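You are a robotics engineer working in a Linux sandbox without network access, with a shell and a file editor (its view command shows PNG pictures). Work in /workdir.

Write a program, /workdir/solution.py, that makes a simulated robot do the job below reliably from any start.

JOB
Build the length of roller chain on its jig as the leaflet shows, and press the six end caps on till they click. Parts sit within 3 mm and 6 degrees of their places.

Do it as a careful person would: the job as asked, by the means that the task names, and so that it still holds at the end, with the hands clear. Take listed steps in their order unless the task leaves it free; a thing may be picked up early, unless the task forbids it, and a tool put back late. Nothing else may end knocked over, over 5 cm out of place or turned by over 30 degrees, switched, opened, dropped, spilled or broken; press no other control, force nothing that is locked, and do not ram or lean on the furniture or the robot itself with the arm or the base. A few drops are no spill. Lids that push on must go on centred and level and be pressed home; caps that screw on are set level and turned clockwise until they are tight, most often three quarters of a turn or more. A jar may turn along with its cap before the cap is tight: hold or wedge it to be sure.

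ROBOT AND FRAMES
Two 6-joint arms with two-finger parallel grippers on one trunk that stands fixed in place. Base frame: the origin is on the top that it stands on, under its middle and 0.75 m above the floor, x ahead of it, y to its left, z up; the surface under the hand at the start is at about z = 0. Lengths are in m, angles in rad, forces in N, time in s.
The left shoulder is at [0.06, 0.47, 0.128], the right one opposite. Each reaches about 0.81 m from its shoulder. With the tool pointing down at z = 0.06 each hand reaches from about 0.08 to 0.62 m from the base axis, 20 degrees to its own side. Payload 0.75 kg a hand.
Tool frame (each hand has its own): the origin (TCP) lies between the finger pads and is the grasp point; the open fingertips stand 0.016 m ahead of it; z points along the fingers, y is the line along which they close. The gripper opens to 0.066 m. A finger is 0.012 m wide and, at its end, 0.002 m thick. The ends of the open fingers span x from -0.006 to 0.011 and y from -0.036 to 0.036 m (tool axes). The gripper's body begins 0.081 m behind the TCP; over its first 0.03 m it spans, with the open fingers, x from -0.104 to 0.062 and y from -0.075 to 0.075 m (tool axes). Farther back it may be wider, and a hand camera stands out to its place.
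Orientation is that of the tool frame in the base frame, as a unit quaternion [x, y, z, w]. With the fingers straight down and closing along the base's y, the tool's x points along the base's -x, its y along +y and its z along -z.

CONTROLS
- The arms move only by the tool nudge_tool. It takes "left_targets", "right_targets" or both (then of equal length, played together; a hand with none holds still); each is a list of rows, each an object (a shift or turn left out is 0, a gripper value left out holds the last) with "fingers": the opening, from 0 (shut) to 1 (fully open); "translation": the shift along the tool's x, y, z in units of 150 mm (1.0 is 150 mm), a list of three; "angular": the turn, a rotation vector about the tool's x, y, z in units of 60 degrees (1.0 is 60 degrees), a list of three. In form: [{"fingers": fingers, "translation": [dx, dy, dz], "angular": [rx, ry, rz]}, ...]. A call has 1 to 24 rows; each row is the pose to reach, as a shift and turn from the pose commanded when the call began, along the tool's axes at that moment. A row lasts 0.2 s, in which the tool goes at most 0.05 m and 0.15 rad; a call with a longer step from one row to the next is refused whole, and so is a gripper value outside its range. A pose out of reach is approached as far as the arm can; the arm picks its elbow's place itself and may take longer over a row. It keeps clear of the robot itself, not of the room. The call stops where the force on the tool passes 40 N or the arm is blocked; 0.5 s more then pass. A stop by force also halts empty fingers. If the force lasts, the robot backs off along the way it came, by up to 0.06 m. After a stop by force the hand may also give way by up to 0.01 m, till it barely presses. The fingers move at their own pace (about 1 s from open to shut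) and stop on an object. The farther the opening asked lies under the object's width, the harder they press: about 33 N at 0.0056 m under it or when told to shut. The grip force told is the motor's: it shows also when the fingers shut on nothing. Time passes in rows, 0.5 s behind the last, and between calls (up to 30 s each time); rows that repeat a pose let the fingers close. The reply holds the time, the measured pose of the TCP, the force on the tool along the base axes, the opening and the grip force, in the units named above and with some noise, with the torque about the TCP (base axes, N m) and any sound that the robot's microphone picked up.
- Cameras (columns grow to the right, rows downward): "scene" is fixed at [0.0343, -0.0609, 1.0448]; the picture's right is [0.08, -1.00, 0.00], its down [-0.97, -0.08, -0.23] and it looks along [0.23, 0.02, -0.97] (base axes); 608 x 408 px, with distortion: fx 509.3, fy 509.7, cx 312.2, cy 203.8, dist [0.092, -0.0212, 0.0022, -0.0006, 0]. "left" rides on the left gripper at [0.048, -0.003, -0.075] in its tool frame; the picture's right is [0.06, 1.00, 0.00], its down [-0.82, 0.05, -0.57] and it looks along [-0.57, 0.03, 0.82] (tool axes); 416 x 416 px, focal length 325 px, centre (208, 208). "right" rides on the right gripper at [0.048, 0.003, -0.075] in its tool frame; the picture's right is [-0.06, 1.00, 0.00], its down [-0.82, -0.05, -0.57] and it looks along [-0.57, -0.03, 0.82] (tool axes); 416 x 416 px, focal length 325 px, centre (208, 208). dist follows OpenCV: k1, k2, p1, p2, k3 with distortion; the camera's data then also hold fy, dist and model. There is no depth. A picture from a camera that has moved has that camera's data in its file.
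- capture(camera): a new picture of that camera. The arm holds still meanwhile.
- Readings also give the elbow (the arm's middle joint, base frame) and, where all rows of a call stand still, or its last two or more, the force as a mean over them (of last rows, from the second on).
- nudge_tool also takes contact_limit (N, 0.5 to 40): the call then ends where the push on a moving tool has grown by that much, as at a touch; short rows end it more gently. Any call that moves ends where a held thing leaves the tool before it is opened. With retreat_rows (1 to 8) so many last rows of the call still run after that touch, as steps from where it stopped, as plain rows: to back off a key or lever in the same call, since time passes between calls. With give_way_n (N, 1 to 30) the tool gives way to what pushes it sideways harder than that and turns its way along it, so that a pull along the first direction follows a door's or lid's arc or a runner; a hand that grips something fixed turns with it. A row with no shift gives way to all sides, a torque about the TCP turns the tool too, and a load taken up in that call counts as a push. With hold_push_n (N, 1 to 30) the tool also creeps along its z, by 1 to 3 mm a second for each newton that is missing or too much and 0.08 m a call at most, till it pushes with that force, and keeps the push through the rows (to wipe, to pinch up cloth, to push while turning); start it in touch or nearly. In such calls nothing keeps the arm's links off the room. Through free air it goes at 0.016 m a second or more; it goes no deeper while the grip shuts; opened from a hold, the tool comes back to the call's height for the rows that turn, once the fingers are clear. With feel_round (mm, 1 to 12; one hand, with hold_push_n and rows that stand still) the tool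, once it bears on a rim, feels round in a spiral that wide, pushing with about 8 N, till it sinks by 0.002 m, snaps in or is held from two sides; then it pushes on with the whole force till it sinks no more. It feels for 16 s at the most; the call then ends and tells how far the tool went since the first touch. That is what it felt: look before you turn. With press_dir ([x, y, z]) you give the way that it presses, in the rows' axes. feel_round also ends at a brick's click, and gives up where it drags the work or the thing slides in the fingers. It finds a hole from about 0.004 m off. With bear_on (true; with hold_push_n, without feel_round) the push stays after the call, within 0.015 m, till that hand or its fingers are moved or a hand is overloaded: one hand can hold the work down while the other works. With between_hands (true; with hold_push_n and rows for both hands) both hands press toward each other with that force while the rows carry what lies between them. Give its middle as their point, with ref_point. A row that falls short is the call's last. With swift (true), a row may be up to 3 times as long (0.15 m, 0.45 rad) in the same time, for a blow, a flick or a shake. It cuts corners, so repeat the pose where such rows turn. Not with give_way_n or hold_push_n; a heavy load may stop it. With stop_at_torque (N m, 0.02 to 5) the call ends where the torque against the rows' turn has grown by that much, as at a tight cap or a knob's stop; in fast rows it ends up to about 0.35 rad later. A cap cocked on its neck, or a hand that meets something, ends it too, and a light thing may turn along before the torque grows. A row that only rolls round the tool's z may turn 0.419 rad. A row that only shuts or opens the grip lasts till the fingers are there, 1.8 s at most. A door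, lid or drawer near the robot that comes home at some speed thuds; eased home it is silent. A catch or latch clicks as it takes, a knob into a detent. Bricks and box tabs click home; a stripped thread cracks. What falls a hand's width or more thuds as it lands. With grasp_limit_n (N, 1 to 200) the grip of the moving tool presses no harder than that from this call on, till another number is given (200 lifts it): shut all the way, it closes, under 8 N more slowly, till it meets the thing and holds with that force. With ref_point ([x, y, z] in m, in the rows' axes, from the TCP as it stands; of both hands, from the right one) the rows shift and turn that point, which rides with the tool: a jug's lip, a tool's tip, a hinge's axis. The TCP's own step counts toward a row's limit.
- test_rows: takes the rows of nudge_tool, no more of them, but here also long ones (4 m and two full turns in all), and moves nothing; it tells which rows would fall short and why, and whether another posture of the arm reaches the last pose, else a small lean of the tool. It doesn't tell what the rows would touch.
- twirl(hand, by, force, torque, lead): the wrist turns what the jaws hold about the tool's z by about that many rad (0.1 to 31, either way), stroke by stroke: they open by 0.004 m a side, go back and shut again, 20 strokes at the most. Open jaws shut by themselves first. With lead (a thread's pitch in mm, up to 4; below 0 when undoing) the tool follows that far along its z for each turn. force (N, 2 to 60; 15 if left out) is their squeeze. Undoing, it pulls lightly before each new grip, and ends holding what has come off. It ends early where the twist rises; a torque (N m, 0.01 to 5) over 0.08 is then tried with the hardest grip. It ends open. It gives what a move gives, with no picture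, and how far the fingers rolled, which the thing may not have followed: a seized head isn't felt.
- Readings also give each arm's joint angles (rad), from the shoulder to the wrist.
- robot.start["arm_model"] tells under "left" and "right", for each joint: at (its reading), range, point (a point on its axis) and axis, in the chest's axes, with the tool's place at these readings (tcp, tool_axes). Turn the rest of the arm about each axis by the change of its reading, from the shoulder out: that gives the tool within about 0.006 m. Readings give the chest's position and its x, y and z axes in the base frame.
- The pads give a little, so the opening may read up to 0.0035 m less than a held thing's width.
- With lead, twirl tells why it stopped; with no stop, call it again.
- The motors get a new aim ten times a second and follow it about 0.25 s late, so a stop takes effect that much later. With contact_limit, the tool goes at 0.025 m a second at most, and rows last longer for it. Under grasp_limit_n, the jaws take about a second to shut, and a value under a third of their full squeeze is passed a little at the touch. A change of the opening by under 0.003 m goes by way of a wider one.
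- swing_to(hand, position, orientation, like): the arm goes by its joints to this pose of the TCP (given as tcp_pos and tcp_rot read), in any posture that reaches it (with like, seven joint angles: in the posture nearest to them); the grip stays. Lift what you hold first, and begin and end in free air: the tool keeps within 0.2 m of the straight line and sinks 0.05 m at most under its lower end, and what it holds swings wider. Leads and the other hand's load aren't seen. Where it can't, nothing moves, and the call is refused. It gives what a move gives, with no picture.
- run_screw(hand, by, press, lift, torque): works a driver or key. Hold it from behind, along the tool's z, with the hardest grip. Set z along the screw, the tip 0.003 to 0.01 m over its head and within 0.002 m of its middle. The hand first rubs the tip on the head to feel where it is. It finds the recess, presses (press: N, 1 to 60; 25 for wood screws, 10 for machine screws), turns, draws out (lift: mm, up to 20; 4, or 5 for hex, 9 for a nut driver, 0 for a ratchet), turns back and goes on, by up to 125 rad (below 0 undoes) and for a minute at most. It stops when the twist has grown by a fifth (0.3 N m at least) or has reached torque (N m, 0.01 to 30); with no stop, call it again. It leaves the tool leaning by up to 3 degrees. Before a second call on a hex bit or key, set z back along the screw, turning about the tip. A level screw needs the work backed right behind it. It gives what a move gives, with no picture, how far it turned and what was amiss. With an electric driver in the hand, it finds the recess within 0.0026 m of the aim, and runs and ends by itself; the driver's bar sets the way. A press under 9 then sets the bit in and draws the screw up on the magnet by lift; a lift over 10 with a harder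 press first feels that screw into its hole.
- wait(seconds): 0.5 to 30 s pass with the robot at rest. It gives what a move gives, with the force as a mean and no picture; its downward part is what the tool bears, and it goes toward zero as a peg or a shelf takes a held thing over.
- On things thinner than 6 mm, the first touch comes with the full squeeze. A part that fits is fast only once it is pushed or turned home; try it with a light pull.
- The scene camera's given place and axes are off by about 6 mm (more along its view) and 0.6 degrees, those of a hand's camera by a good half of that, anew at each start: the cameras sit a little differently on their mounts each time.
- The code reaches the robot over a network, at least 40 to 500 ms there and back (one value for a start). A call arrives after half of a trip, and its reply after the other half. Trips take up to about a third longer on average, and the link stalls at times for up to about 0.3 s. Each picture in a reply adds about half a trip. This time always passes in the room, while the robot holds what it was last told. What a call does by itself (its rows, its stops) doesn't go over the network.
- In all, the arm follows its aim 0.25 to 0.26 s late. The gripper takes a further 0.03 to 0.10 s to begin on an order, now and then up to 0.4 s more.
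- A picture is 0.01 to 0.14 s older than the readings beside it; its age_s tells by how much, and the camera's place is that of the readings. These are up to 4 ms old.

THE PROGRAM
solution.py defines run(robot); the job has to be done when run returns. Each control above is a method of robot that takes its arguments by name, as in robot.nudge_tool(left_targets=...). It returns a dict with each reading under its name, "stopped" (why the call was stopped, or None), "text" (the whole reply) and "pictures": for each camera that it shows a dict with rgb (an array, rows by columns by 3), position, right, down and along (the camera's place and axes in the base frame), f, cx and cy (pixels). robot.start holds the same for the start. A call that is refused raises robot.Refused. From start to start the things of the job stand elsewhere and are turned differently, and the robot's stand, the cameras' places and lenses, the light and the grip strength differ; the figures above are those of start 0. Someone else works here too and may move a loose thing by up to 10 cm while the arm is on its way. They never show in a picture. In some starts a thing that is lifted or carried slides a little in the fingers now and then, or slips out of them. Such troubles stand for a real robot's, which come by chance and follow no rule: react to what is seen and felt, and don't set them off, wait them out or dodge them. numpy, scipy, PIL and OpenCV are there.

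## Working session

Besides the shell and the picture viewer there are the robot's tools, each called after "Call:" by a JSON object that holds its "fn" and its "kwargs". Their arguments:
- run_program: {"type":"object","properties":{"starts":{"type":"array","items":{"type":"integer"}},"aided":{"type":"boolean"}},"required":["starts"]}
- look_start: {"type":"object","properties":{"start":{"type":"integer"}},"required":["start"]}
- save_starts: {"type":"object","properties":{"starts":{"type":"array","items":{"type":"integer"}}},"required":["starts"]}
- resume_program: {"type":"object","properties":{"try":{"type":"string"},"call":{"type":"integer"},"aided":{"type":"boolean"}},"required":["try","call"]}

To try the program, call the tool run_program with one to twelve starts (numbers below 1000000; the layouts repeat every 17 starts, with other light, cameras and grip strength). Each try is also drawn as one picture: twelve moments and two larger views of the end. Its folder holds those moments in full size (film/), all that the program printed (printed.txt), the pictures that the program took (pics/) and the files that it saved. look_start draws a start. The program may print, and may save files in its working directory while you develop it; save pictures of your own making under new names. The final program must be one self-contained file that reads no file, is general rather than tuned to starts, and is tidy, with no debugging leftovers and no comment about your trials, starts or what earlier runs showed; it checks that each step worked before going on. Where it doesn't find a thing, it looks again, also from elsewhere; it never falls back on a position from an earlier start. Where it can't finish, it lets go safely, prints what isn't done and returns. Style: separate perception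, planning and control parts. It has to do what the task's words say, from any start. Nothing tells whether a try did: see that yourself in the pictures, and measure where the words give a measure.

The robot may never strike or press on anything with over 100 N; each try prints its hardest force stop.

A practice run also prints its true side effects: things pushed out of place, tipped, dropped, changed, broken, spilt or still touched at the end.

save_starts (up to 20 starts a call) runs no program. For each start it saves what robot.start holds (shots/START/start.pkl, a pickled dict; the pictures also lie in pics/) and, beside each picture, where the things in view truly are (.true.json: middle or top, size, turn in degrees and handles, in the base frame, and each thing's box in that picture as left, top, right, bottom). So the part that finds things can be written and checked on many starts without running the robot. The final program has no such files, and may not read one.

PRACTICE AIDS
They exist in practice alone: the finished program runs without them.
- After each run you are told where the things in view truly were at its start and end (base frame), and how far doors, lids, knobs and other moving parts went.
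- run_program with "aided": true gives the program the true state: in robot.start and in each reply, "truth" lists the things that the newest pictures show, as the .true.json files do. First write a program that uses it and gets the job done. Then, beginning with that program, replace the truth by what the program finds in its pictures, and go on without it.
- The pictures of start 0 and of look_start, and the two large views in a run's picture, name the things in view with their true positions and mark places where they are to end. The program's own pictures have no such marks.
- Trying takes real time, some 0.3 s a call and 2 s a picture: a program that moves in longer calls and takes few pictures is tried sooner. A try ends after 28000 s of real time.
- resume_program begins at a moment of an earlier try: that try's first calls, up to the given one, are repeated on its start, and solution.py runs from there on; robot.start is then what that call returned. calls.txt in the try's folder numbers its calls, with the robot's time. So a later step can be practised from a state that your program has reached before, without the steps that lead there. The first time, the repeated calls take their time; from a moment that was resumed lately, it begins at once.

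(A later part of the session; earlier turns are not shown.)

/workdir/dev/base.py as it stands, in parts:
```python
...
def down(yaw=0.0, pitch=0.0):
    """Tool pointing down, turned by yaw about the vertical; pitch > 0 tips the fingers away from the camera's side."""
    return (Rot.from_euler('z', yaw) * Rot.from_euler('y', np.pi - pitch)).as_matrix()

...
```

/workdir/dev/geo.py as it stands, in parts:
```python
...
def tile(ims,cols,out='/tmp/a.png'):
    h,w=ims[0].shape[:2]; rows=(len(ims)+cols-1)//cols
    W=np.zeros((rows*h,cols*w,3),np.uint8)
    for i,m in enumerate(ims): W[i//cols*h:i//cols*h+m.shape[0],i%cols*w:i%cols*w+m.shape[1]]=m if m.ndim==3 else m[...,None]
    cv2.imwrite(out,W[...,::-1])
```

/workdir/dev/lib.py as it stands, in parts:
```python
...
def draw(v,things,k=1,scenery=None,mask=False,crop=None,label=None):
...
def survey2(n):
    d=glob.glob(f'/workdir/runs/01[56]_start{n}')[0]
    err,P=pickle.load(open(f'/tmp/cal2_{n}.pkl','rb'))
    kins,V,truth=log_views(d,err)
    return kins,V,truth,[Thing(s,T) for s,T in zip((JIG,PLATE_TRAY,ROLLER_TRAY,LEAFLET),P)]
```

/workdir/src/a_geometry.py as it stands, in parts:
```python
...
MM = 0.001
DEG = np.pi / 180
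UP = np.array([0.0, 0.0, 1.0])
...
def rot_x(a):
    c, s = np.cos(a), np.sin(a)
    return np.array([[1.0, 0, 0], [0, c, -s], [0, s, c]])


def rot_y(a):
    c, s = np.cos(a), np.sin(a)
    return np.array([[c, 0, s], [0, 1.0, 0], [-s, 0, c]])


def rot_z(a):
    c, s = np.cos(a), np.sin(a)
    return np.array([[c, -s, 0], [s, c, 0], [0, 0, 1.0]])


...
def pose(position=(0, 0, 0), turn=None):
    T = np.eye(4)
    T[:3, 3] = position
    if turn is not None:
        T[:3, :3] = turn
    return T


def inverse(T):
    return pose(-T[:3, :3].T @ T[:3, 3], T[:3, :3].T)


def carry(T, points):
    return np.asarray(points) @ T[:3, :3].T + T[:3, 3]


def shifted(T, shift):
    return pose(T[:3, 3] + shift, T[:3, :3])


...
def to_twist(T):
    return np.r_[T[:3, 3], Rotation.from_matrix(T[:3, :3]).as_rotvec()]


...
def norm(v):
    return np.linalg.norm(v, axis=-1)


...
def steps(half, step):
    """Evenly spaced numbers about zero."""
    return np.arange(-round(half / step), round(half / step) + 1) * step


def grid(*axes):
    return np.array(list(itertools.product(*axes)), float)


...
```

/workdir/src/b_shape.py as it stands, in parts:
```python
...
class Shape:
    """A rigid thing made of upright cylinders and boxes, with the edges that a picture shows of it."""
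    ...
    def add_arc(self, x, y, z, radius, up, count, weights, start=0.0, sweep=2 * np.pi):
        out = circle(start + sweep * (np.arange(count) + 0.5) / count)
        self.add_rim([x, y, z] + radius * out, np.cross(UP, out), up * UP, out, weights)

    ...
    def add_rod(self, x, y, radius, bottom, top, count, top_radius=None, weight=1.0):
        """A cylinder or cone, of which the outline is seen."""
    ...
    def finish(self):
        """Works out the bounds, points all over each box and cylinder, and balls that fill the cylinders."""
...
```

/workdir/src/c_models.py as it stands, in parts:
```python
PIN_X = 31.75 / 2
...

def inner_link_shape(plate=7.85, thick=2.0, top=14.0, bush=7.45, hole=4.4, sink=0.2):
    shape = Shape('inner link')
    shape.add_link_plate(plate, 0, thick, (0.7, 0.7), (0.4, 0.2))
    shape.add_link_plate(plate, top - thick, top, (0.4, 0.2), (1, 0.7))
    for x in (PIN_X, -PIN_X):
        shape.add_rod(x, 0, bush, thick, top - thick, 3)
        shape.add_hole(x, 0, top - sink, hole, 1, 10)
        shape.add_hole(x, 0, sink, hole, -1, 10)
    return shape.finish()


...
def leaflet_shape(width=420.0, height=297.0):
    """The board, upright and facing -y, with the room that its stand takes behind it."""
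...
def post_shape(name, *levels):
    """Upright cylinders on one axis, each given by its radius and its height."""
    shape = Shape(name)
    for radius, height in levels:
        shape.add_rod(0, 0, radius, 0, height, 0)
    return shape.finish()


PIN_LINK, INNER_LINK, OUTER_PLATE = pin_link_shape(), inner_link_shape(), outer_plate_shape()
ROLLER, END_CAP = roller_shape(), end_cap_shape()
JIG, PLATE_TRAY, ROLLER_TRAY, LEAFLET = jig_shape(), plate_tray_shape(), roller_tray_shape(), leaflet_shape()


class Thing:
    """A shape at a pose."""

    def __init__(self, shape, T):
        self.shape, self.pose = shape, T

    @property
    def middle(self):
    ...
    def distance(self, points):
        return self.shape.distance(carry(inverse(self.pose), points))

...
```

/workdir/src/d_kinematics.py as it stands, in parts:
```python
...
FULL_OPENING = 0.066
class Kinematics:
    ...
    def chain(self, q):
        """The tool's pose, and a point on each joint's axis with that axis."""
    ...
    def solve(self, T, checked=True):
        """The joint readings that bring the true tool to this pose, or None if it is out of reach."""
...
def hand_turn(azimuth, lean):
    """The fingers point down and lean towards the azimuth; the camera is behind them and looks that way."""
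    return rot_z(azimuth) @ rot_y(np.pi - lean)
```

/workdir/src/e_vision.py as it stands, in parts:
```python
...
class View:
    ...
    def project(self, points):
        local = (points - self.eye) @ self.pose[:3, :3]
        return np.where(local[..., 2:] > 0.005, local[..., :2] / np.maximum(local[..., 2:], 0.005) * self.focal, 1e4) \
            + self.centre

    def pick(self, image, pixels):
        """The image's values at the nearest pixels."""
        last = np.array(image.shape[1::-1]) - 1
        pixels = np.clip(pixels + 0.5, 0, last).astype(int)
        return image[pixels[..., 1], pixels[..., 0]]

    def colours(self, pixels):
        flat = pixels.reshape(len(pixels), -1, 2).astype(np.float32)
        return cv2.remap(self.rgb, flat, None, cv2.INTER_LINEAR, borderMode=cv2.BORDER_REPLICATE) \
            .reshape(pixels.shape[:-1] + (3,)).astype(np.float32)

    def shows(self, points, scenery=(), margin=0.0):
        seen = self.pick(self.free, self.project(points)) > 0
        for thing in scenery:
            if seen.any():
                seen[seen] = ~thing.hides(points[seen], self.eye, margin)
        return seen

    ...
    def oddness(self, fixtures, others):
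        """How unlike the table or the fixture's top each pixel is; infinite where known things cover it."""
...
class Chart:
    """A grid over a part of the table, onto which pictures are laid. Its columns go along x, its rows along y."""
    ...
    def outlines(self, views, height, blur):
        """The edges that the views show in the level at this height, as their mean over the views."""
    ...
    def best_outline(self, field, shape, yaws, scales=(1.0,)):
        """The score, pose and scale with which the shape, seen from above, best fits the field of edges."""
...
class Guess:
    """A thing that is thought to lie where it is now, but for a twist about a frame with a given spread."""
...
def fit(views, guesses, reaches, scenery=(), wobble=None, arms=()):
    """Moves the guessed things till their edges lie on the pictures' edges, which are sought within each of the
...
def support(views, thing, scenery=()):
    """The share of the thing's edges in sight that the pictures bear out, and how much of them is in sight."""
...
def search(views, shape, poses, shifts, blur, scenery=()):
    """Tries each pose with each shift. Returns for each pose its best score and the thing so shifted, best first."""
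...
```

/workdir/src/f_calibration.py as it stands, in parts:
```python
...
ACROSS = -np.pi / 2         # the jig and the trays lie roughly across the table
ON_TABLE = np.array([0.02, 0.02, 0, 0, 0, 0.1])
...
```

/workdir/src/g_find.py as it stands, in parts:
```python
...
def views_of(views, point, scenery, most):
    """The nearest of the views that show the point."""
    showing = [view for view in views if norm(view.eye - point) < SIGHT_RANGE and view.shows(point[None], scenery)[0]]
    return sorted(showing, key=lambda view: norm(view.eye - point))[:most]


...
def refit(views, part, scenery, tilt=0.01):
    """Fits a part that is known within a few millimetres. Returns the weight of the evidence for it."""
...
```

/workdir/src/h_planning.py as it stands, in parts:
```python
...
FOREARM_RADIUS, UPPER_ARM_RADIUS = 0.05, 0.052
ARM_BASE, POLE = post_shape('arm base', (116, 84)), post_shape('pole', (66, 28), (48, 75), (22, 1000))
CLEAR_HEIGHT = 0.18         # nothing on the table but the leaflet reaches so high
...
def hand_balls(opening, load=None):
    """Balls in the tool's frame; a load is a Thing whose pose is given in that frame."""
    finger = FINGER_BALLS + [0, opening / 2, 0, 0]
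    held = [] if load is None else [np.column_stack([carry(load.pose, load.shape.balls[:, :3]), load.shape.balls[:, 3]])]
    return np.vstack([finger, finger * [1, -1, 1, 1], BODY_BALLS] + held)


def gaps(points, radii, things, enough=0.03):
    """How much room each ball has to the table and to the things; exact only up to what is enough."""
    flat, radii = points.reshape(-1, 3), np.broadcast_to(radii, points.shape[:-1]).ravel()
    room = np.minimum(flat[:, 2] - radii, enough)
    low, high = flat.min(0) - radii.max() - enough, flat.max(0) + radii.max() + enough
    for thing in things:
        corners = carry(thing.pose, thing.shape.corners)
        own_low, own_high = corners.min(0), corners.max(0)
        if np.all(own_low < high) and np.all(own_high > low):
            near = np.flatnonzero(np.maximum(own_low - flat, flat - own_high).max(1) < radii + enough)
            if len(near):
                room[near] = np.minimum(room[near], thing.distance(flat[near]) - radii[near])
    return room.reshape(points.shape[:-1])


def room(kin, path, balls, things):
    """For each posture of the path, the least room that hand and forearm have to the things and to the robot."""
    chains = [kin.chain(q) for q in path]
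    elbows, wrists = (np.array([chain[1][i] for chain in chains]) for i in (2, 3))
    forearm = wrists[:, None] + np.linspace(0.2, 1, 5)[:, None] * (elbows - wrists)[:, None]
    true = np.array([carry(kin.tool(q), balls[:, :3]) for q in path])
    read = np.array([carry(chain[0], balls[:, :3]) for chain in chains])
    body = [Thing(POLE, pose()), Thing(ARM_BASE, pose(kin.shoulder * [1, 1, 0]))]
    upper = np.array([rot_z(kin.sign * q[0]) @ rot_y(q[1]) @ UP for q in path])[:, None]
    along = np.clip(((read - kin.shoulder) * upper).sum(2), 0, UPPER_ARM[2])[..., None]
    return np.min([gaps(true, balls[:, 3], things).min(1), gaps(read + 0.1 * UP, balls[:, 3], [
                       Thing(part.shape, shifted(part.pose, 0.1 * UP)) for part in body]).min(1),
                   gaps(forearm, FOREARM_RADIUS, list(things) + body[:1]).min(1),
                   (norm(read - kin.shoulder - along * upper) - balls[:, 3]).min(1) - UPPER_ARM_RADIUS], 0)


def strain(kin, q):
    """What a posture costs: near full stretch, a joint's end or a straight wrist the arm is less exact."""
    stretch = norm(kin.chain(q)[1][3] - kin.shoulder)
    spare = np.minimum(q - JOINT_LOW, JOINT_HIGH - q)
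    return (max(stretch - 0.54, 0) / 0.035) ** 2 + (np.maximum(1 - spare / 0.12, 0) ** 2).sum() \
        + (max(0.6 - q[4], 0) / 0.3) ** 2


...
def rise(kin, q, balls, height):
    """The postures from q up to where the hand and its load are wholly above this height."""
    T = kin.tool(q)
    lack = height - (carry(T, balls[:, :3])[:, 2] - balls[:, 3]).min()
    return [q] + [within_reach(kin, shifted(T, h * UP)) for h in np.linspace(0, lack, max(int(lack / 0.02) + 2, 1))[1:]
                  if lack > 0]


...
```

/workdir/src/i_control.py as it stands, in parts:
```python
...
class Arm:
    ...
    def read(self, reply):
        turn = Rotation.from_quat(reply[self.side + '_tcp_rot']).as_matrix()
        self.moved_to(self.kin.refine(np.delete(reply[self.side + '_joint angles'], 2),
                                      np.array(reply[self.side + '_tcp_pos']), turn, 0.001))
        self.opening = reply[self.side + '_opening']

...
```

View /tmp/a.png

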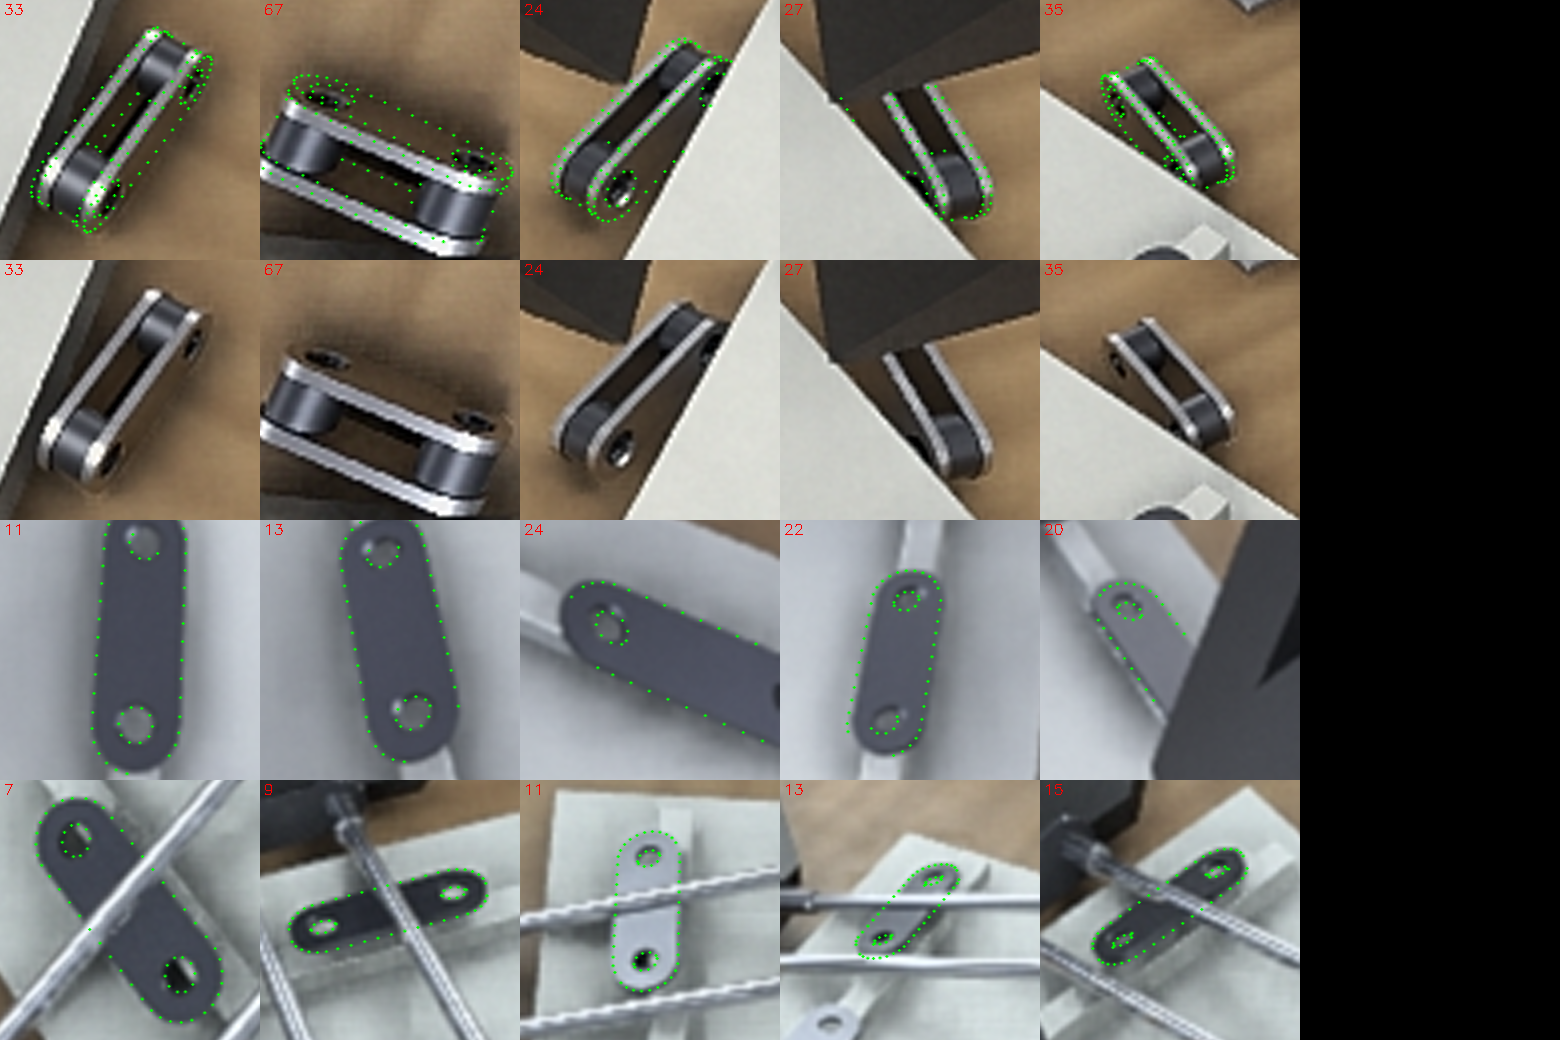

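```bash
cd /workdir/dev; cat > u10.py <<'E'
from lib import *
kins,V,truth,F=survey2(102)
T=pose([0.2184,0.0819,0.008],rot_z(-0.05))@pose(turn=rot_x(np.pi/2))@pose([0,0,-0.007]); W=views_of(V,carry(T,[0,0,0.007]),F,8)
R=[]
for th in (2.0,2.3,2.6,2.9):
  for tp in (13.5,14,14.5):
    for b in (6.8,7.1,7.45):
        c=Thing(inner_link_shape(thick=th,top=tp,bush=b),T.copy()); refit(W,c,F,0.15); R.append((round(c.share,3),th,tp,b))
print(sorted(R)[::-1][:8])
ims=[]
kins,V,truth,F=survey2(110)
B=Shape('b')
for r,z in((116,0),(116,14),(80,14),(80,80)): B.add_arc(0,0,z,r,1,40,(1,1))
B.add_rod(0,0,1,0,1,1); B.finish()
for v in V:
    if v.kin.side=='left' and v.shows(np.array([[0.17,0.47,0]]))[0]: ims.append(draw(v,[Thing(B,pose([0.06,0.47,0]))]))
for v in V:
    if v.shows(np.array([[0.12,0.33,0]]))[0]: ims.append(draw(v,[Thing(B,pose([0.06,0.47,0]))]))
tile(ims[:8],4)
E
python u10.py
```

```text
[(np.float64(0.503), 2.9, 13.5, 6.8), (np.float64(0.501), 2.9, 13.5, 7.45), (np.float64(0.498), 2.9, 13.5, 7.1), (np.float64(0.485), 2.6, 13.5, 6.8), (np.float64(0.484), 2.9, 14.5, 6.8), (np.float64(0.48), 2.9, 14, 7.45), (np.float64(0.479), 2.6, 14, 7.45), (np.float64(0.479), 2.6, 13.5, 7.1)]
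```

View /tmp/a.png

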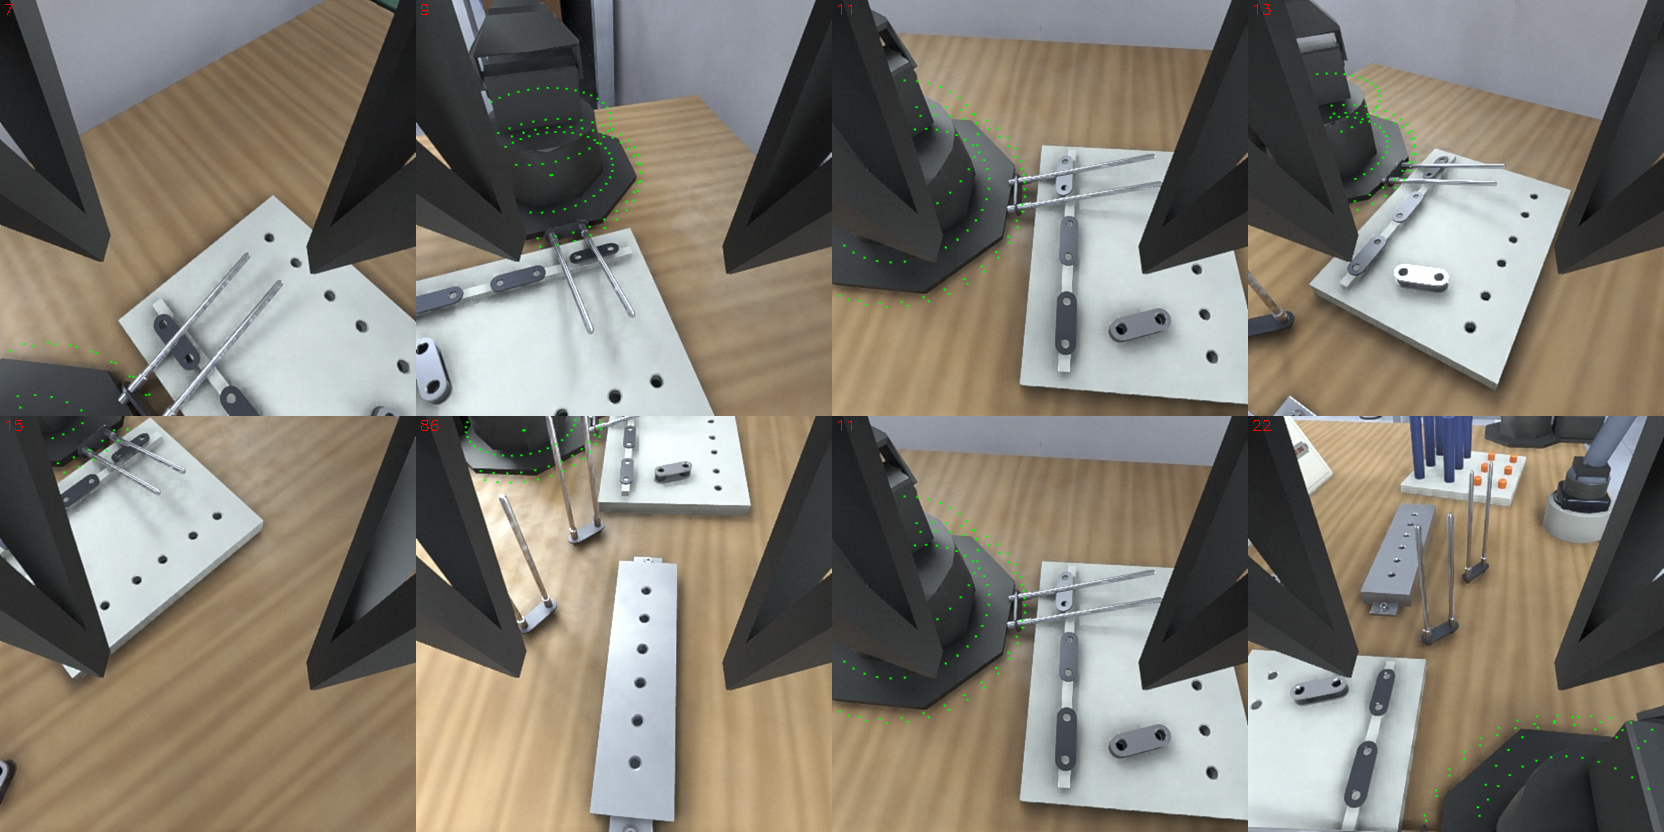

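```bash
cd /workdir; sed -i 's/def inner_link_shape(plate=7.85, thick=2.0, top=14.0, bush=7.45/def inner_link_shape(plate=7.85, thick=2.7, top=14.0, bush=7.2/' src/c_models.py
cat > src/g_find.py <<'E'


# ======================================================================================================
# Perception: finding the trays, the leaflet and the parts
# ======================================================================================================

SIGHT_RANGE = 0.45
SURE, LIKELY, DOUBTFUL = 0.55, 0.44, 0.3        # shares of a thing's edges that the pictures bear out
QUARTER = np.pi / 2
# How a part may lie: its turn, the yaws to try, and how far along its own z the spot that gives it away may be (mm).
USUAL_RESTS = [(PIN_LINK, np.eye(3), range(0, 180, 10), 0), (INNER_LINK, np.eye(3), range(0, 180, 12), 0),
               (OUTER_PLATE, np.eye(3), range(0, 180, 12), 0), (ROLLER, np.eye(3), [0], 0), (END_CAP, np.eye(3), [0], 0),
               (END_CAP, rot_x(np.pi), [0], 0), (END_CAP, rot_x(QUARTER), range(0, 360, 20), 7)]
OTHER_RESTS = [(INNER_LINK, rot_x(QUARTER), range(0, 180, 12), 7)] \
    + [(ROLLER, rot_x(lean * DEG), range(0, 360, 6), along) for lean in (90, 78) for along in (20, 42, 64)] \
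    + [(shape, turn, range(0, 360, 15), 0) for shape in (INNER_LINK, OUTER_PLATE)
       for turn in (rot_y(20 * DEG), rot_x(22 * DEG))] \
    + [(PIN_LINK, rot_x(lean * DEG), range(0, 360, 5), along) for lean in (100, 92, 83, 73) for along in (10, 32)]


def find_tray(views, shape, low, high):
    """The tray within these bounds, or None."""
    chart = Chart(low, high, 2 * MM)
    tray = Thing(shape, chart.best_outline(chart.outlines(views, 16 * MM, 2 * MM), shape, ACROSS + steps(44, 2) * DEG)[1])
    fit(views, [Guess(tray, ON_TABLE)], (6, 4, 2))
    return tray if support(views, tray)[0] > DOUBTFUL else None


def find_leaflet(views):
    poses = [pose([0.5, 0, 6 * MM], rot_z(ACROSS + yaw) @ rot_x(-30 * DEG)) for yaw in steps(27, 3) * DEG]
    leaflet = search(views, LEAFLET, poses, grid(steps(0.12, 0.006), steps(0.25, 0.01), [0]), 3)[0][1]
    fit(views, [Guess(leaflet, ON_TABLE, pose(leaflet.pose[:3, 3]))], (10, 6, 4, 2))
    return leaflet if support(views, leaflet)[0] > LIKELY else None


def floor_height(points, fixtures):
    """The height of the table, or of the fixture, under each point."""
    height = np.zeros(len(points))
    for thing in fixtures:
        own = carry(inverse(thing.pose), points)
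        for x, y, a, b, _, top in thing.shape.boxes:
            height = np.maximum(height, top * ((np.abs(own[:, 0] - x) < a) & (np.abs(own[:, 1] - y) < b)))
    return height


def resting(shape, turn, along=0.0):
    """The shape's pose when it rests so turned on z = 0, with that point of its own z axis over the origin."""
    return pose(-turn[:, 2] * [1, 1, 0] * along - (np.vstack(shape.solids) @ turn[2]).min() * UP, turn)


def odd_spots(views, low, high, fixtures, others):
    """Places just above the table or a fixture where the views agree that something lies, the clearest first."""
    chart = Chart(low, high, 2.5 * MM)
    points = chart.places.reshape(-1, 3)
    points[:, 2] = np.minimum(floor_height(points, fixtures) + 7 * MM, 25 * MM)
    votes = np.array([np.where(norm(points - view.eye) < SIGHT_RANGE,
                               view.pick(view.oddness(fixtures, others), view.project(points)), np.inf) for view in views])
    count = np.isfinite(votes).sum(0)
    agreed = np.where(count > 1, np.take_along_axis(np.sort(votes, 0), count[None] // 4, 0)[0], 0)
    odd = cv2.GaussianBlur(agreed.reshape(chart.places.shape[:2]), (0, 0), 2).ravel()
    points, odd, spots = points[odd > 0.2], odd[odd > 0.2], []
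    while odd.any():
        peak = spot = points[odd.argmax()]
        for _ in range(3):
            spot = points[(norm(points - spot) < 0.022) & (odd > 0.6 * odd.max())].mean(0)
        spots.append(np.r_[spot[:2], peak[2]])
        odd[np.minimum(norm(points - peak), norm(points - spot)) < 0.018] = 0
    return spots


def views_of(views, point, scenery, most=6):
    """The nearest of the views that show the point."""
    showing = [view for view in views if norm(view.eye - point) < SIGHT_RANGE and view.shows(point[None], scenery)[0]]
    return sorted(showing, key=lambda view: norm(view.eye - point))[:most]


def around(things, point, but=None):
    return [thing for thing in things if thing is not but and thing.distance(point[None])[0] < 0.15]


def suits(shape, colour):
    """Caps are orange, rollers blue, and the rest is steel."""
    red, green, blue = colour + 5
    if shape is END_CAP:
        return red > 1.33 * green
    return blue > 1.25 * red if shape is ROLLER else red < 1.2 * green and blue < 1.7 * red


def refit(views, part, scenery, tilt=0.01):
    """Fits a part that is known within a few millimetres, and notes how well the views bear it out."""
    scenery, about = around(scenery, part.middle, part), pose(part.middle)
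    poses = [about @ pose(turn=rot_z(yaw)) @ inverse(about) @ part.pose for yaw in steps(6, 3) * DEG]
    part = search(views, part.shape, poses, grid(steps(3 * MM, MM), steps(3 * MM, MM), [0]), 0.8, scenery)[0][1]
    fit(views, [Guess(part, [2 * MM, 2 * MM, 0.7 * MM + 0.02 * tilt, tilt, tilt, 0.1])],
        (2.5, 1.5, 1.5) if tilt < 0.05 else (4, 3, 2.5, 2, 1.5), scenery)
    part.share, amount = support(views, part, scenery)
    part.evidence = (part.share - DOUBTFUL) * amount
    return part


def sunk(part, things):
    """Whether the part reaches into the table or into one of the things."""
    return gaps(carry(part.pose, part.shape.balls[:, :3]), np.zeros(1), things).min() < -2.5 * MM


def identify(views, spot, rests, fixtures, scenery, tilt):
    """The part that best explains what the views show at this spot, or None."""
    colour = np.median([view.colours(view.project(spot[None]))[0] for view in views], 0)
    floors = np.unique(floor_height(spot + grid(steps(8 * MM, 8 * MM), steps(8 * MM, 8 * MM), [0]), fixtures))
    shifts, scenery = grid(steps(12 * MM, 2 * MM), steps(12 * MM, 2 * MM), [0]), around(scenery, spot)
    trials = []
    for (shape, turn, yaws, along), floor in itertools.product(rests, floors):
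        if suits(shape, colour):
            rest = resting(shape, turn, along * MM)
            poses = [pose([*spot[:2], floor], rot_z(yaw * DEG)) @ rest for yaw in yaws]
            trials.append(search(views[:4], shape, poses, shifts, 1.6, scenery)[0])
    trials = sorted(trials, key=lambda trial: -trial[0])[:4]
    parts = [refit(views, part, scenery, tilt) for score, part in trials if score > 0.2]
    return max((part for part in parts if part.evidence > 35 and not sunk(part, scenery)),
               key=lambda part: part.evidence, default=None)


def in_hand(view, held, pinch):
    """The held part as the view shows it, in the tool's frame; it may have slid or turned between the fingers."""
    expected, axes = view.tool @ held.pose, view.tool[:3, :3]
    about = view.tool @ pose(pinch)
    poses = [about @ pose(turn=rot_y(turn)) @ inverse(about) @ expected for turn in steps(24, 2) * DEG]
    slides = grid(steps(7 * MM, MM), [0], steps(7 * MM, MM)) @ axes.T
    trials = [Thing(held.shape, expected)] + [part for _, part in search([view], held.shape, poses, slides, 2.5)[:3]]
    for part in trials:
        fit([view], [Guess(part, [1.5 * MM, 0.5 * MM, 1.5 * MM, 0.015, 0.03, 0.02], about)], (7, 5, 3, 2, 1.5))
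        part.share = support([view], part)[0]
    best = max(trials, key=lambda part: part.share + 0.07 * (part is trials[0]))
    best.pose = inverse(view.tool) @ best.pose
    return best


# ======================================================================================================
# Perception: what is known of the table
# ======================================================================================================

PIN_TOP = 156 * MM
# The leaflet's steps: the part, its places along the jig (in half pitches), its height when seated, and the height
# at which it first meets the jig or the pins.
STEPS = [(PIN_LINK, (-4, 0, 4), 11.5 * MM, JIG.high[2]), (INNER_LINK, (-2, 2), 22.5 * MM, PIN_TOP),
         (OUTER_PLATE, (-4, 0, 4), 36.3 * MM, PIN_TOP), (ROLLER, (-5, -3, -1, 1, 3, 5), 38.5 * MM, PIN_TOP),
         (END_CAP, (-5, -3, -1, 1, 3, 5), 147.3 * MM, PIN_TOP)]
BODY = [Thing(POLE, pose())] + [Thing(post_shape('arm base', (106, 8), (70, 130)), pose([0.06, y, 0])) for y in (0.47, -0.47)]
TABLE_HALF_WIDTH = 0.66


class Slot(Thing):
    """A part's place in the chain."""

    def __init__(self, shape, T, entry, number):
        super().__init__(shape, T)
        self.name = '%s %d' % (shape.name, number)
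        self.depth = entry - T[2, 3]
        self.filled = self.home = False


class Scene:
    """The jig with its slots, the trays, the leaflet and the loose parts."""

    def __init__(self, jig):
        self.jig, self.trays, self.leaflet, self.loose = jig, [], None, []
        self.slots = [Slot(shape, jig.pose @ pose([place * PIN_X, 0, seat]), entry, i + 1)
                      for shape, places, seat, entry in STEPS for i, place in enumerate(places)]
        self.low = np.array([-0.03, jig.pose[1, 3] - TABLE_HALF_WIDTH + 0.03])
        self.high = np.array([0.7, jig.pose[1, 3] + TABLE_HALF_WIDTH - 0.03])

    @property
    def fixtures(self):
        return [self.jig] + self.trays

    @property
    def others(self):
        return BODY + [self.leaflet] * (self.leaflet is not None) + self.loose + [slot for slot in self.slots if slot.filled]

    @property
    def things(self):
        return self.fixtures + self.others

    def lacks(self, shape):
        return sum(slot.shape is shape and not slot.filled for slot in self.slots) \
            > sum(part.shape is shape for part in self.loose)

    @property
    def complete(self):
        return not any(self.lacks(step[0]) for step in STEPS)

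    def find_fixtures(self, views):
        middle = self.jig.pose[1, 3]
        trays = [find_tray(views, PLATE_TRAY, (0, middle - 0.05), (0.6, self.high[1] + 0.05)),
                 find_tray(views, ROLLER_TRAY, (0, self.low[1] - 0.05), (0.6, middle + 0.05))]
        self.trays = [tray for tray in trays if tray is not None]
        self.leaflet = find_leaflet(views) or self.leaflet

    def spots(self, views):
        return odd_spots(views, self.low, self.high, self.fixtures, self.others)

    def explain(self, views, spot, rests, tilt):
        rests = [rest for rest in rests if self.lacks(rest[0])]
        showing = views_of(views, spot, self.things)
        if len(showing) < 2 or any(part.distance(spot[None])[0] < 8 * MM for part in self.loose):
            return None
        return identify(showing, spot, rests, self.fixtures, self.things, tilt)

    def find_parts(self, views):
        """Adds the parts that lie as usual and show clearly; then, while some are lacking, the likeliest others."""
        for spot in self.spots(views)[:45]:
            part = None if self.complete else self.explain(views, spot, USUAL_RESTS, 0.01)
            if part is not None and part.share > SURE:
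                self.loose.append(part)
        if not self.complete:
            parts = [self.explain(views, spot, USUAL_RESTS + OTHER_RESTS, 0.12) for spot in self.spots(views)[:8]]
            for part in sorted(filter(None, parts), key=lambda part: -part.evidence):
                if part.share > LIKELY and self.lacks(part.shape) and not sunk(part, self.loose):
                    self.loose.append(part)

    def follow(self, views, part):
        """Fits a loose part anew. Returns whether it is still there."""
        level, tilted = (refit(views, part, self.things, tilt) for tilt in (0.01, 0.12))
        best = tilted if tilted.share > level.share + 0.06 else level
        if best.share > LIKELY - 0.04:
            part.pose = best.pose
        return best.share > LIKELY - 0.04

    def strays(self, views):
        """The trays and parts that the views should show well but don't."""
        strays = []
        for thing in self.trays + self.loose + [slot for slot in self.slots if slot.filled]:
            near = [view for view in views if norm(view.eye - thing.middle) < SIGHT_RANGE - 0.07]
            share, amount = support(near, thing, around(self.things, thing.middle, thing))
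            if amount > 80 and share < DOUBTFUL and refit(near, thing, self.things).share < DOUBTFUL + 0.05:
                strays.append(thing)
        return strays

    def height_in(self, views, slot):
        """The part that the views show in line with the slot, on its seat or above it."""
        scenery = around(self.things, slot.middle, slot)
        heights = np.arange(0, slot.depth + 4 * MM, 1.5 * MM)
        trials = [search(views, slot.shape, [shifted(slot.pose, height * UP)], grid(steps(MM, MM), steps(MM, MM), [0]),
                         1.0, scenery)[0] for height in heights]
        return refit(views, max(trials, key=lambda trial: trial[0])[1], scenery)
E
python - <<'E'
s=open('/workdir/src/h_planning.py').read()
i=s.index("def gaps("); j=s.index("def room(")
g=s[i:j]; s=s[:i]+s[j:]
s=s.replace("ARM_BASE, POLE = post_shape('arm base', (116, 84)), post_shape('pole', (66, 28), (48, 75), (22, 1000))","BASE_GUARD = post_shape('arm base', (116, 84))        # the robot keeps its hands out of this").replace("Thing(ARM_BASE,","Thing(BASE_GUARD,")
open('/workdir/src/h_planning.py','w').write(s)
s=open('/workdir/src/c_models.py').read()
s=s.replace("leaflet_shape()\n\n\nclass","leaflet_shape()\nPOLE = post_shape('pole', (66, 28), (48, 75), (22, 1000))\n\n\nclass")
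s=s.replace("        self.shape, self.pose = shape, T\n","        self.shape, self.pose = shape, T\n        self.share = self.evidence = 0.0        # how well pictures bore it out when it was fitted\n")
s+="\n\n"+g.rstrip()+"\n"
open('/workdir/src/c_models.py','w').write(s)
E
cat > src/hh_moves.py <<'E'


# ======================================================================================================
# Planning: grasps, and the moves that take a part to its slot
# ======================================================================================================

class Grasp:
    """A way to hold a part: the pads close on a point of its axis, which lies so deep along the fingers (mm)."""

    def __init__(self, height, azimuth, lean, depth, width, cost):
        self.pinch = np.array([0.175 * depth, 0, depth]) * MM
        self.pose = pose([0, 0, height * MM], hand_turn(azimuth * DEG, lean * DEG)) @ pose(-self.pinch)
        self.width, self.cost = width * MM, cost


def grasps(height, azimuth, width, leans, best_lean, depths, cost):
    return [Grasp(height, azimuth, lean, depth, width, cost + min(((lean - best_lean) / 35) ** 2, 2) + 0.4 * i)
            for lean in leans for i, depth in enumerate(depths)]


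def turns(count, flips):
    return [pose(turn=rot_z(2 * np.pi * i / count)) @ flip for i in range(count) for flip in flips]


def flip_of(shape):
    return pose(2 * shape.middle, rot_x(np.pi))


ENDS, SIDES_ON = 90, 0      # the azimuths at which the fingers close along a link and across it
GRASPS = {
    PIN_LINK: grasps(60, ENDS, 37.1, range(-35, 76, 10), 33, (4, 12, 14.5), 0)
    + grasps(80, ENDS, 37.1, range(-35, 76, 10), 25, (4, 12, 14.5), 0.6)
    + grasps(105, ENDS, 37.1, range(-35, 76, 10), 20, (4, 12, 15), 1.5),
    INNER_LINK: grasps(7, ENDS, 47.4, range(-45, 66, 10), 25, (11.5, 13.5), 0)
    + grasps(7, SIDES_ON, 15.7, range(-30, 46, 15), 0, (11.5, 13.5), 0.5),
    OUTER_PLATE: grasps(1.1, SIDES_ON, 15.7, range(-30, 46, 10), 0, (12,), 0)
    + grasps(1.1, SIDES_ON, 15.7, (0,), 0, (15.6,), 1.5) + grasps(1.1, ENDS, 47.4, (0,), 0, (15.6,), 2.5),
    ROLLER: grasps(96, SIDES_ON, 20.5, range(-45, 76, 10), 5, (4, 9.5), 0),
    END_CAP: grasps(8.5, SIDES_ON, 15.8, range(-40, 66, 10), 5, (12, 13.5), 0)
    + grasps(6.5, SIDES_ON, 15.8, [*range(-150, -115, 5), *range(125, 151, 5)], 0, (13.5,), 0)}
SYMMETRIES = {shape: turns(count, [pose()] + [flip_of(shape)] * flips) for shape, count, flips in (
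    (PIN_LINK, 2, False), (INNER_LINK, 2, True), (OUTER_PLATE, 2, True), (ROLLER, 16, True), (END_CAP, 16, False))}
# How a part may be set down on the way: its turn and the yaws to try.
WAYSIDE_RESTS = {PIN_LINK: [(np.eye(3), range(0, 180, 30))], OUTER_PLATE: [(np.eye(3), range(0, 180, 30))],
                 INNER_LINK: [(np.eye(3), range(0, 180, 30)), (rot_x(QUARTER), range(0, 180, 45))],
                 ROLLER: [(np.eye(3), [0])], END_CAP: [(np.eye(3), [0]), (rot_x(103 * DEG), range(0, 360, 45))]}
PICK_SPARES, RELEASE_SPARE = (18 * MM, 8 * MM), 7 * MM      # how much wider than the part the fingers stand
HOVER = 22 * MM
EXTRA_MOVE = 3.0


class Hold:
    """A hand at a site: the part's pose there, the fingers' opening, and how far above that pose the hand stops."""

    def __init__(self, cost, T=None, opening=0.0, short=0.0):
        self.cost, self.pose, self.opening, self.short = cost, T, opening, short


class Site:
    """A place where a part is taken up or set down. It goes straight up or down there by the lift."""

    def __init__(self, shape, T, things, shunned=(), slot=None):
        self.shape, self.pose, self.slot, self.shunned = shape, T, slot, shunned
        self.things = things
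        self.lift = HOVER + (0.01 if slot is None else slot.depth)
        self.most_fall = 0.0 if slot is None else max(slot.depth - 0.035, 0)
        self.spares = PICK_SPARES if slot is None else (RELEASE_SPARE,)
        self.known_reaches, self.known_holds = {}, {}

    def reaches(self, kin, grasp):
        """The like poses of the part that the arm reaches with this grasp, as (cost, pose), the cheapest first."""
        if (kin, grasp) not in self.known_reaches:
            found = []
            for T in self.pose @ np.array(SYMMETRIES[self.shape]):
                tool = T @ grasp.pose
                if tool[2, 2] < -0.25 and abs(tool[2, 1]) < 0.38:
                    high = kin.solve(shifted(tool, self.lift * UP))
                    low = None if high is None else kin.solve(tool)
                    if low is not None and np.abs(high - low).max() < 1:
                        failures = sum(side == kin.side and norm(to_twist(inverse(failed) @ tool) * SHUN_SCALE) < 1
                                       for side, failed in self.shunned)
                        found.append((max(strain(kin, high), strain(kin, low)) + 10 * tool[2, 1] ** 2 + 2.5 * failures, T))
            self.known_reaches[kin, grasp] = sorted(found, key=lambda entry: entry[0])
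        return self.known_reaches[kin, grasp]

    def least_cost(self, kin, grasp):
        return min([cost for cost, _ in self.reaches(kin, grasp)[:1]] + [np.inf])

    def hold(self, kin, grasp):
        """The best hold with this grasp that has room."""
        if (kin, grasp) not in self.known_holds:
            best = Hold(np.inf)
            for (cost, T), (i, spare) in itertools.product(self.reaches(kin, grasp), enumerate(self.spares)):
                if cost + 0.7 * i < best.cost:
                    hold = self.try_hold(kin, T, grasp.pose, min(grasp.width + spare, FULL_OPENING))
                    hold.cost += cost + 0.7 * i
                    best = min(best, hold, key=lambda option: option.cost)
            self.known_holds[kin, grasp] = best
        return self.known_holds[kin, grasp]

    def try_hold(self, kin, T, grasp_pose, opening):
        """What it costs in room and in fall to come down to the part at this pose, or to leave from it."""
        heights = np.linspace(0, self.lift, int(self.lift / 0.008) + 2)
        path = [kin.solve(shifted(T @ grasp_pose, height * UP)) for height in heights]
        if any(q is None for q in path):
            return Hold(np.inf)
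        bare, laden = hand_balls(opening), hand_balls(opening, Thing(self.shape, inverse(grasp_pose)))
        things = around(self.things, carry(T, self.shape.middle), None, 0.35) + [Thing(self.shape, T)]
        tight = room(kin, path, bare, things) < -0.5 * MM
        lowest = np.flatnonzero(tight).max() + 2 if tight.any() else 0
        if lowest >= len(path) or heights[lowest] > self.most_fall:
            return Hold(np.inf)
        upper = rise(kin, path[-1], laden, CLEAR_HEIGHT + 0.01)
        if min(room(kin, upper, laden, things[:-1]).min(), room(kin, upper, bare, things).min()) < 0:
            return Hold(np.inf)
        wide = bare + np.outer(np.clip((0.01 - bare[:, 2]) * 0.12, 0, 0.009), [0, 0, 0, 1])
        squeeze = max(-room(kin, path[lowest::2] + upper, wide, things).min(), 0)
        return Hold((squeeze / 0.006) ** 2 + heights[lowest] / 0.05, T, opening, heights[lowest])


SHUN_SCALE = np.array([1 / 0.025] * 3 + [1 / 0.3] * 3)


class Move:
    """One hand takes a part from one site to another."""

    def __init__(self, cost, kin=None, grasp=None, start=None, end=None):
        self.cost, self.kin, self.grasp, self.start, self.end = cost, kin, grasp, start, end
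        self.part = None


def best_move(kins, start, end, limit=np.inf):
    options = [(grasp.cost + start.least_cost(kin, grasp), kin, grasp) for kin in kins for grasp in GRASPS[start.shape]]
    options = [(cost + end.least_cost(kin, grasp), kin, grasp) for cost, kin, grasp in options if cost < limit]
    best = Move(np.inf)
    for bound, kin, grasp in sorted(options, key=lambda option: option[0]):
        if bound >= min(best.cost, limit):
            break
        cost = grasp.cost + start.hold(kin, grasp).cost
        if cost < min(best.cost, limit) and cost + end.hold(kin, grasp).cost < best.cost:
            best = Move(cost + end.hold(kin, grasp).cost, kin, grasp, start, end)
    return best


def waysides(shape, things, near, shunned=()):
    """Sites on the bare table where a part can wait for another grasp: between the arms, or near a given point."""
    points = grid(np.arange(0.12, 0.45, 0.02), np.arange(-0.4, 0.41, 0.02), [0.02])
    free = np.min([thing.distance(points * [1, 1, 0] + height * UP) for thing in things for height in (0.005, 0.1)], 0)
    spots = []
    for y in (0, 0, near[1] / 4, -near[1] / 8, near[1] / 2):
        merit = np.minimum(free, 0.075) - 0.25 * np.abs(points[:, 1] - y) - 0.08 * np.abs(points[:, 0] - 0.22) \
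            - (free < 0.04) - sum(norm(points - spot) < 0.055 for spot in spots + [near])
        spots.append(points[merit.argmax()])
    return [Site(shape, pose(spot * [1, 1, 0], rot_z(yaw * DEG)) @ resting(shape, turn, shape.middle[2]), things, shunned)
            for turn, yaws in WAYSIDE_RESTS[shape] for spot in spots for yaw in yaws]


def plan_part(kins, part, slot, things, shunned):
    """The first move of the best way from the part to the slot: straight there, or by way of a wayside."""
    things = [thing for thing in things if thing is not part]
    start, end = Site(part.shape, part.pose, things, shunned), Site(part.shape, slot.pose, things, shunned, slot)
    best = best_move(kins, start, end)
    for count, wayside in enumerate(waysides(part.shape, things, part.middle, shunned) if best.cost > EXTRA_MOVE else ()):
        if best.cost < EXTRA_MOVE + 1 + 0.25 * count:
            break
        second = best_move(kins, wayside, end, best.cost - EXTRA_MOVE)
        first = best_move(kins, start, wayside, best.cost - EXTRA_MOVE - second.cost) if second.kin else second
        if first.cost + second.cost + EXTRA_MOVE < best.cost:
            best = Move(first.cost + second.cost + EXTRA_MOVE, first.kin, first.grasp, start, wayside)
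    best.part = part
    return best


def plan_step(kins, scene, slots, things, shunned, latest):
    """The next move towards filling one of these slots, or None. Parts and slots are paired across the table; the
    part that was last set down goes first."""
    slots = sorted(slots, key=lambda slot: slot.middle[1])
    parts = sorted((part for part in scene.loose if part.shape is slots[0].shape), key=lambda part: part.middle[1])
    pairs = list(zip(parts, slots))[::-1]
    pairs = [pair for pair in [latest] if pair and pair[0] in parts and pair[1] in slots] + pairs
    best = Move(np.inf)
    for part, slot in pairs:
        move = plan_part(kins, part, slot, things, shunned)
        move.slot = slot
        best = min(best, move, key=lambda option: option.cost)
        if best.cost < 3 * EXTRA_MOVE:
            break
    return best if best.kin else None
E
python - <<'E'
s=open('/workdir/src/g_find.py').read()
s=s.replace('''def around(things, point, but=None):
    return [thing for thing in things if thing is not but and thing.distance(point[None])[0] < 0.15]''','''def around(things, point, but=None, within=0.15):
    return [thing for thing in things if thing is not but and thing.distance(point[None])[0] < within]''')
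open('/workdir/src/g_find.py','w').write(s)
E
cd dev; cat > v1.py <<'E'
from lib import *
for n in map(int,sys.argv[1:]):
    kins,V,truth,F=survey2(n); t0=time.time()
    sc=Scene(F[0]); sc.find_fixtures(V[:30]); sc.find_parts(V)
    print(n,[sum(p.shape is s[0] for p in sc.loose) for s in STEPS],'%.0fs'%(time.time()-t0),[(p.shape.name,np.round(p.middle*1000).tolist(),round(np.arccos(p.pose[2,2])/DEG),round(float(p.share),2)) for p in sc.loose if p.pose[2,2]<0.995 or p.share<0.55])
    pickle.dump(({s:(k.errors,k.given_mount) for s,k in kins.items()},sc.jig.pose,[(t.shape.name,t.pose) for t in sc.trays+[sc.leaflet]],[(t.shape.name,t.pose) for t in sc.loose]),open(f'/tmp/scene_{n}.pkl','wb'))
E
(python v1.py 102 104 105 106 109 110 111 108 103 > /tmp/o1 2>&1 &  python v1.py 112 113 114 115 116 117 118 107 > /tmp/o2 2>&1; wait); cat /tmp/o1 /tmp/o2
```

```text
102 [3, 2, 3, 6, 6] 36s [('inner link', [218.0, 82.0, 8.0], 91, 0.48)]
104 [3, 2, 3, 6, 6] 58s [('pin link', [504.0, 122.0, 4.0], 93, 0.55)]
105 [3, 2, 3, 6, 6] 30s []
106 [3, 2, 3, 6, 6] 27s []
109 [3, 2, 3, 6, 5] 36s [('outer plate', [226.0, 374.0, 26.0], 18, 0.5)]
110 [3, 2, 3, 6, 6] 131s [('outer plate', [215.0, 493.0, 24.0], 16, 0.57)]
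111 [3, 2, 2, 6, 6] 28s []
108 [3, 2, 0, 6, 6] 118s [('inner link', [217.0, 299.0, 23.0], 3, 0.52), ('pin link', [106.0, 224.0, 77.0], 1, 0.53)]
103 [0, 2, 0, 6, 6] 65s []
112 [3, 2, 3, 6, 6] 21s []
113 [3, 2, 2, 6, 6] 68s [('inner link', [391.0, 219.0, 14.0], 20, 0.64)]
114 [3, 2, 3, 6, 6] 34s [('outer plate', [171.0, 137.0, 25.0], 1, 0.53)]
115 [3, 2, 3, 6, 6] 23s []
116 [3, 2, 3, 6, 6] 63s [('pin link', [381.0, 128.0, 74.0], 0, 0.55)]
117 [3, 2, 3, 6, 6] 24s []
118 [3, 2, 3, 6, 6] 26s []
107 [2, 1, 0, 5, 6] 96s [('inner link', [280.0, 312.0, 6.0], 6, 0.52), ('pin link', [70.0, 63.0, 73.0], 1, 0.53)]
```

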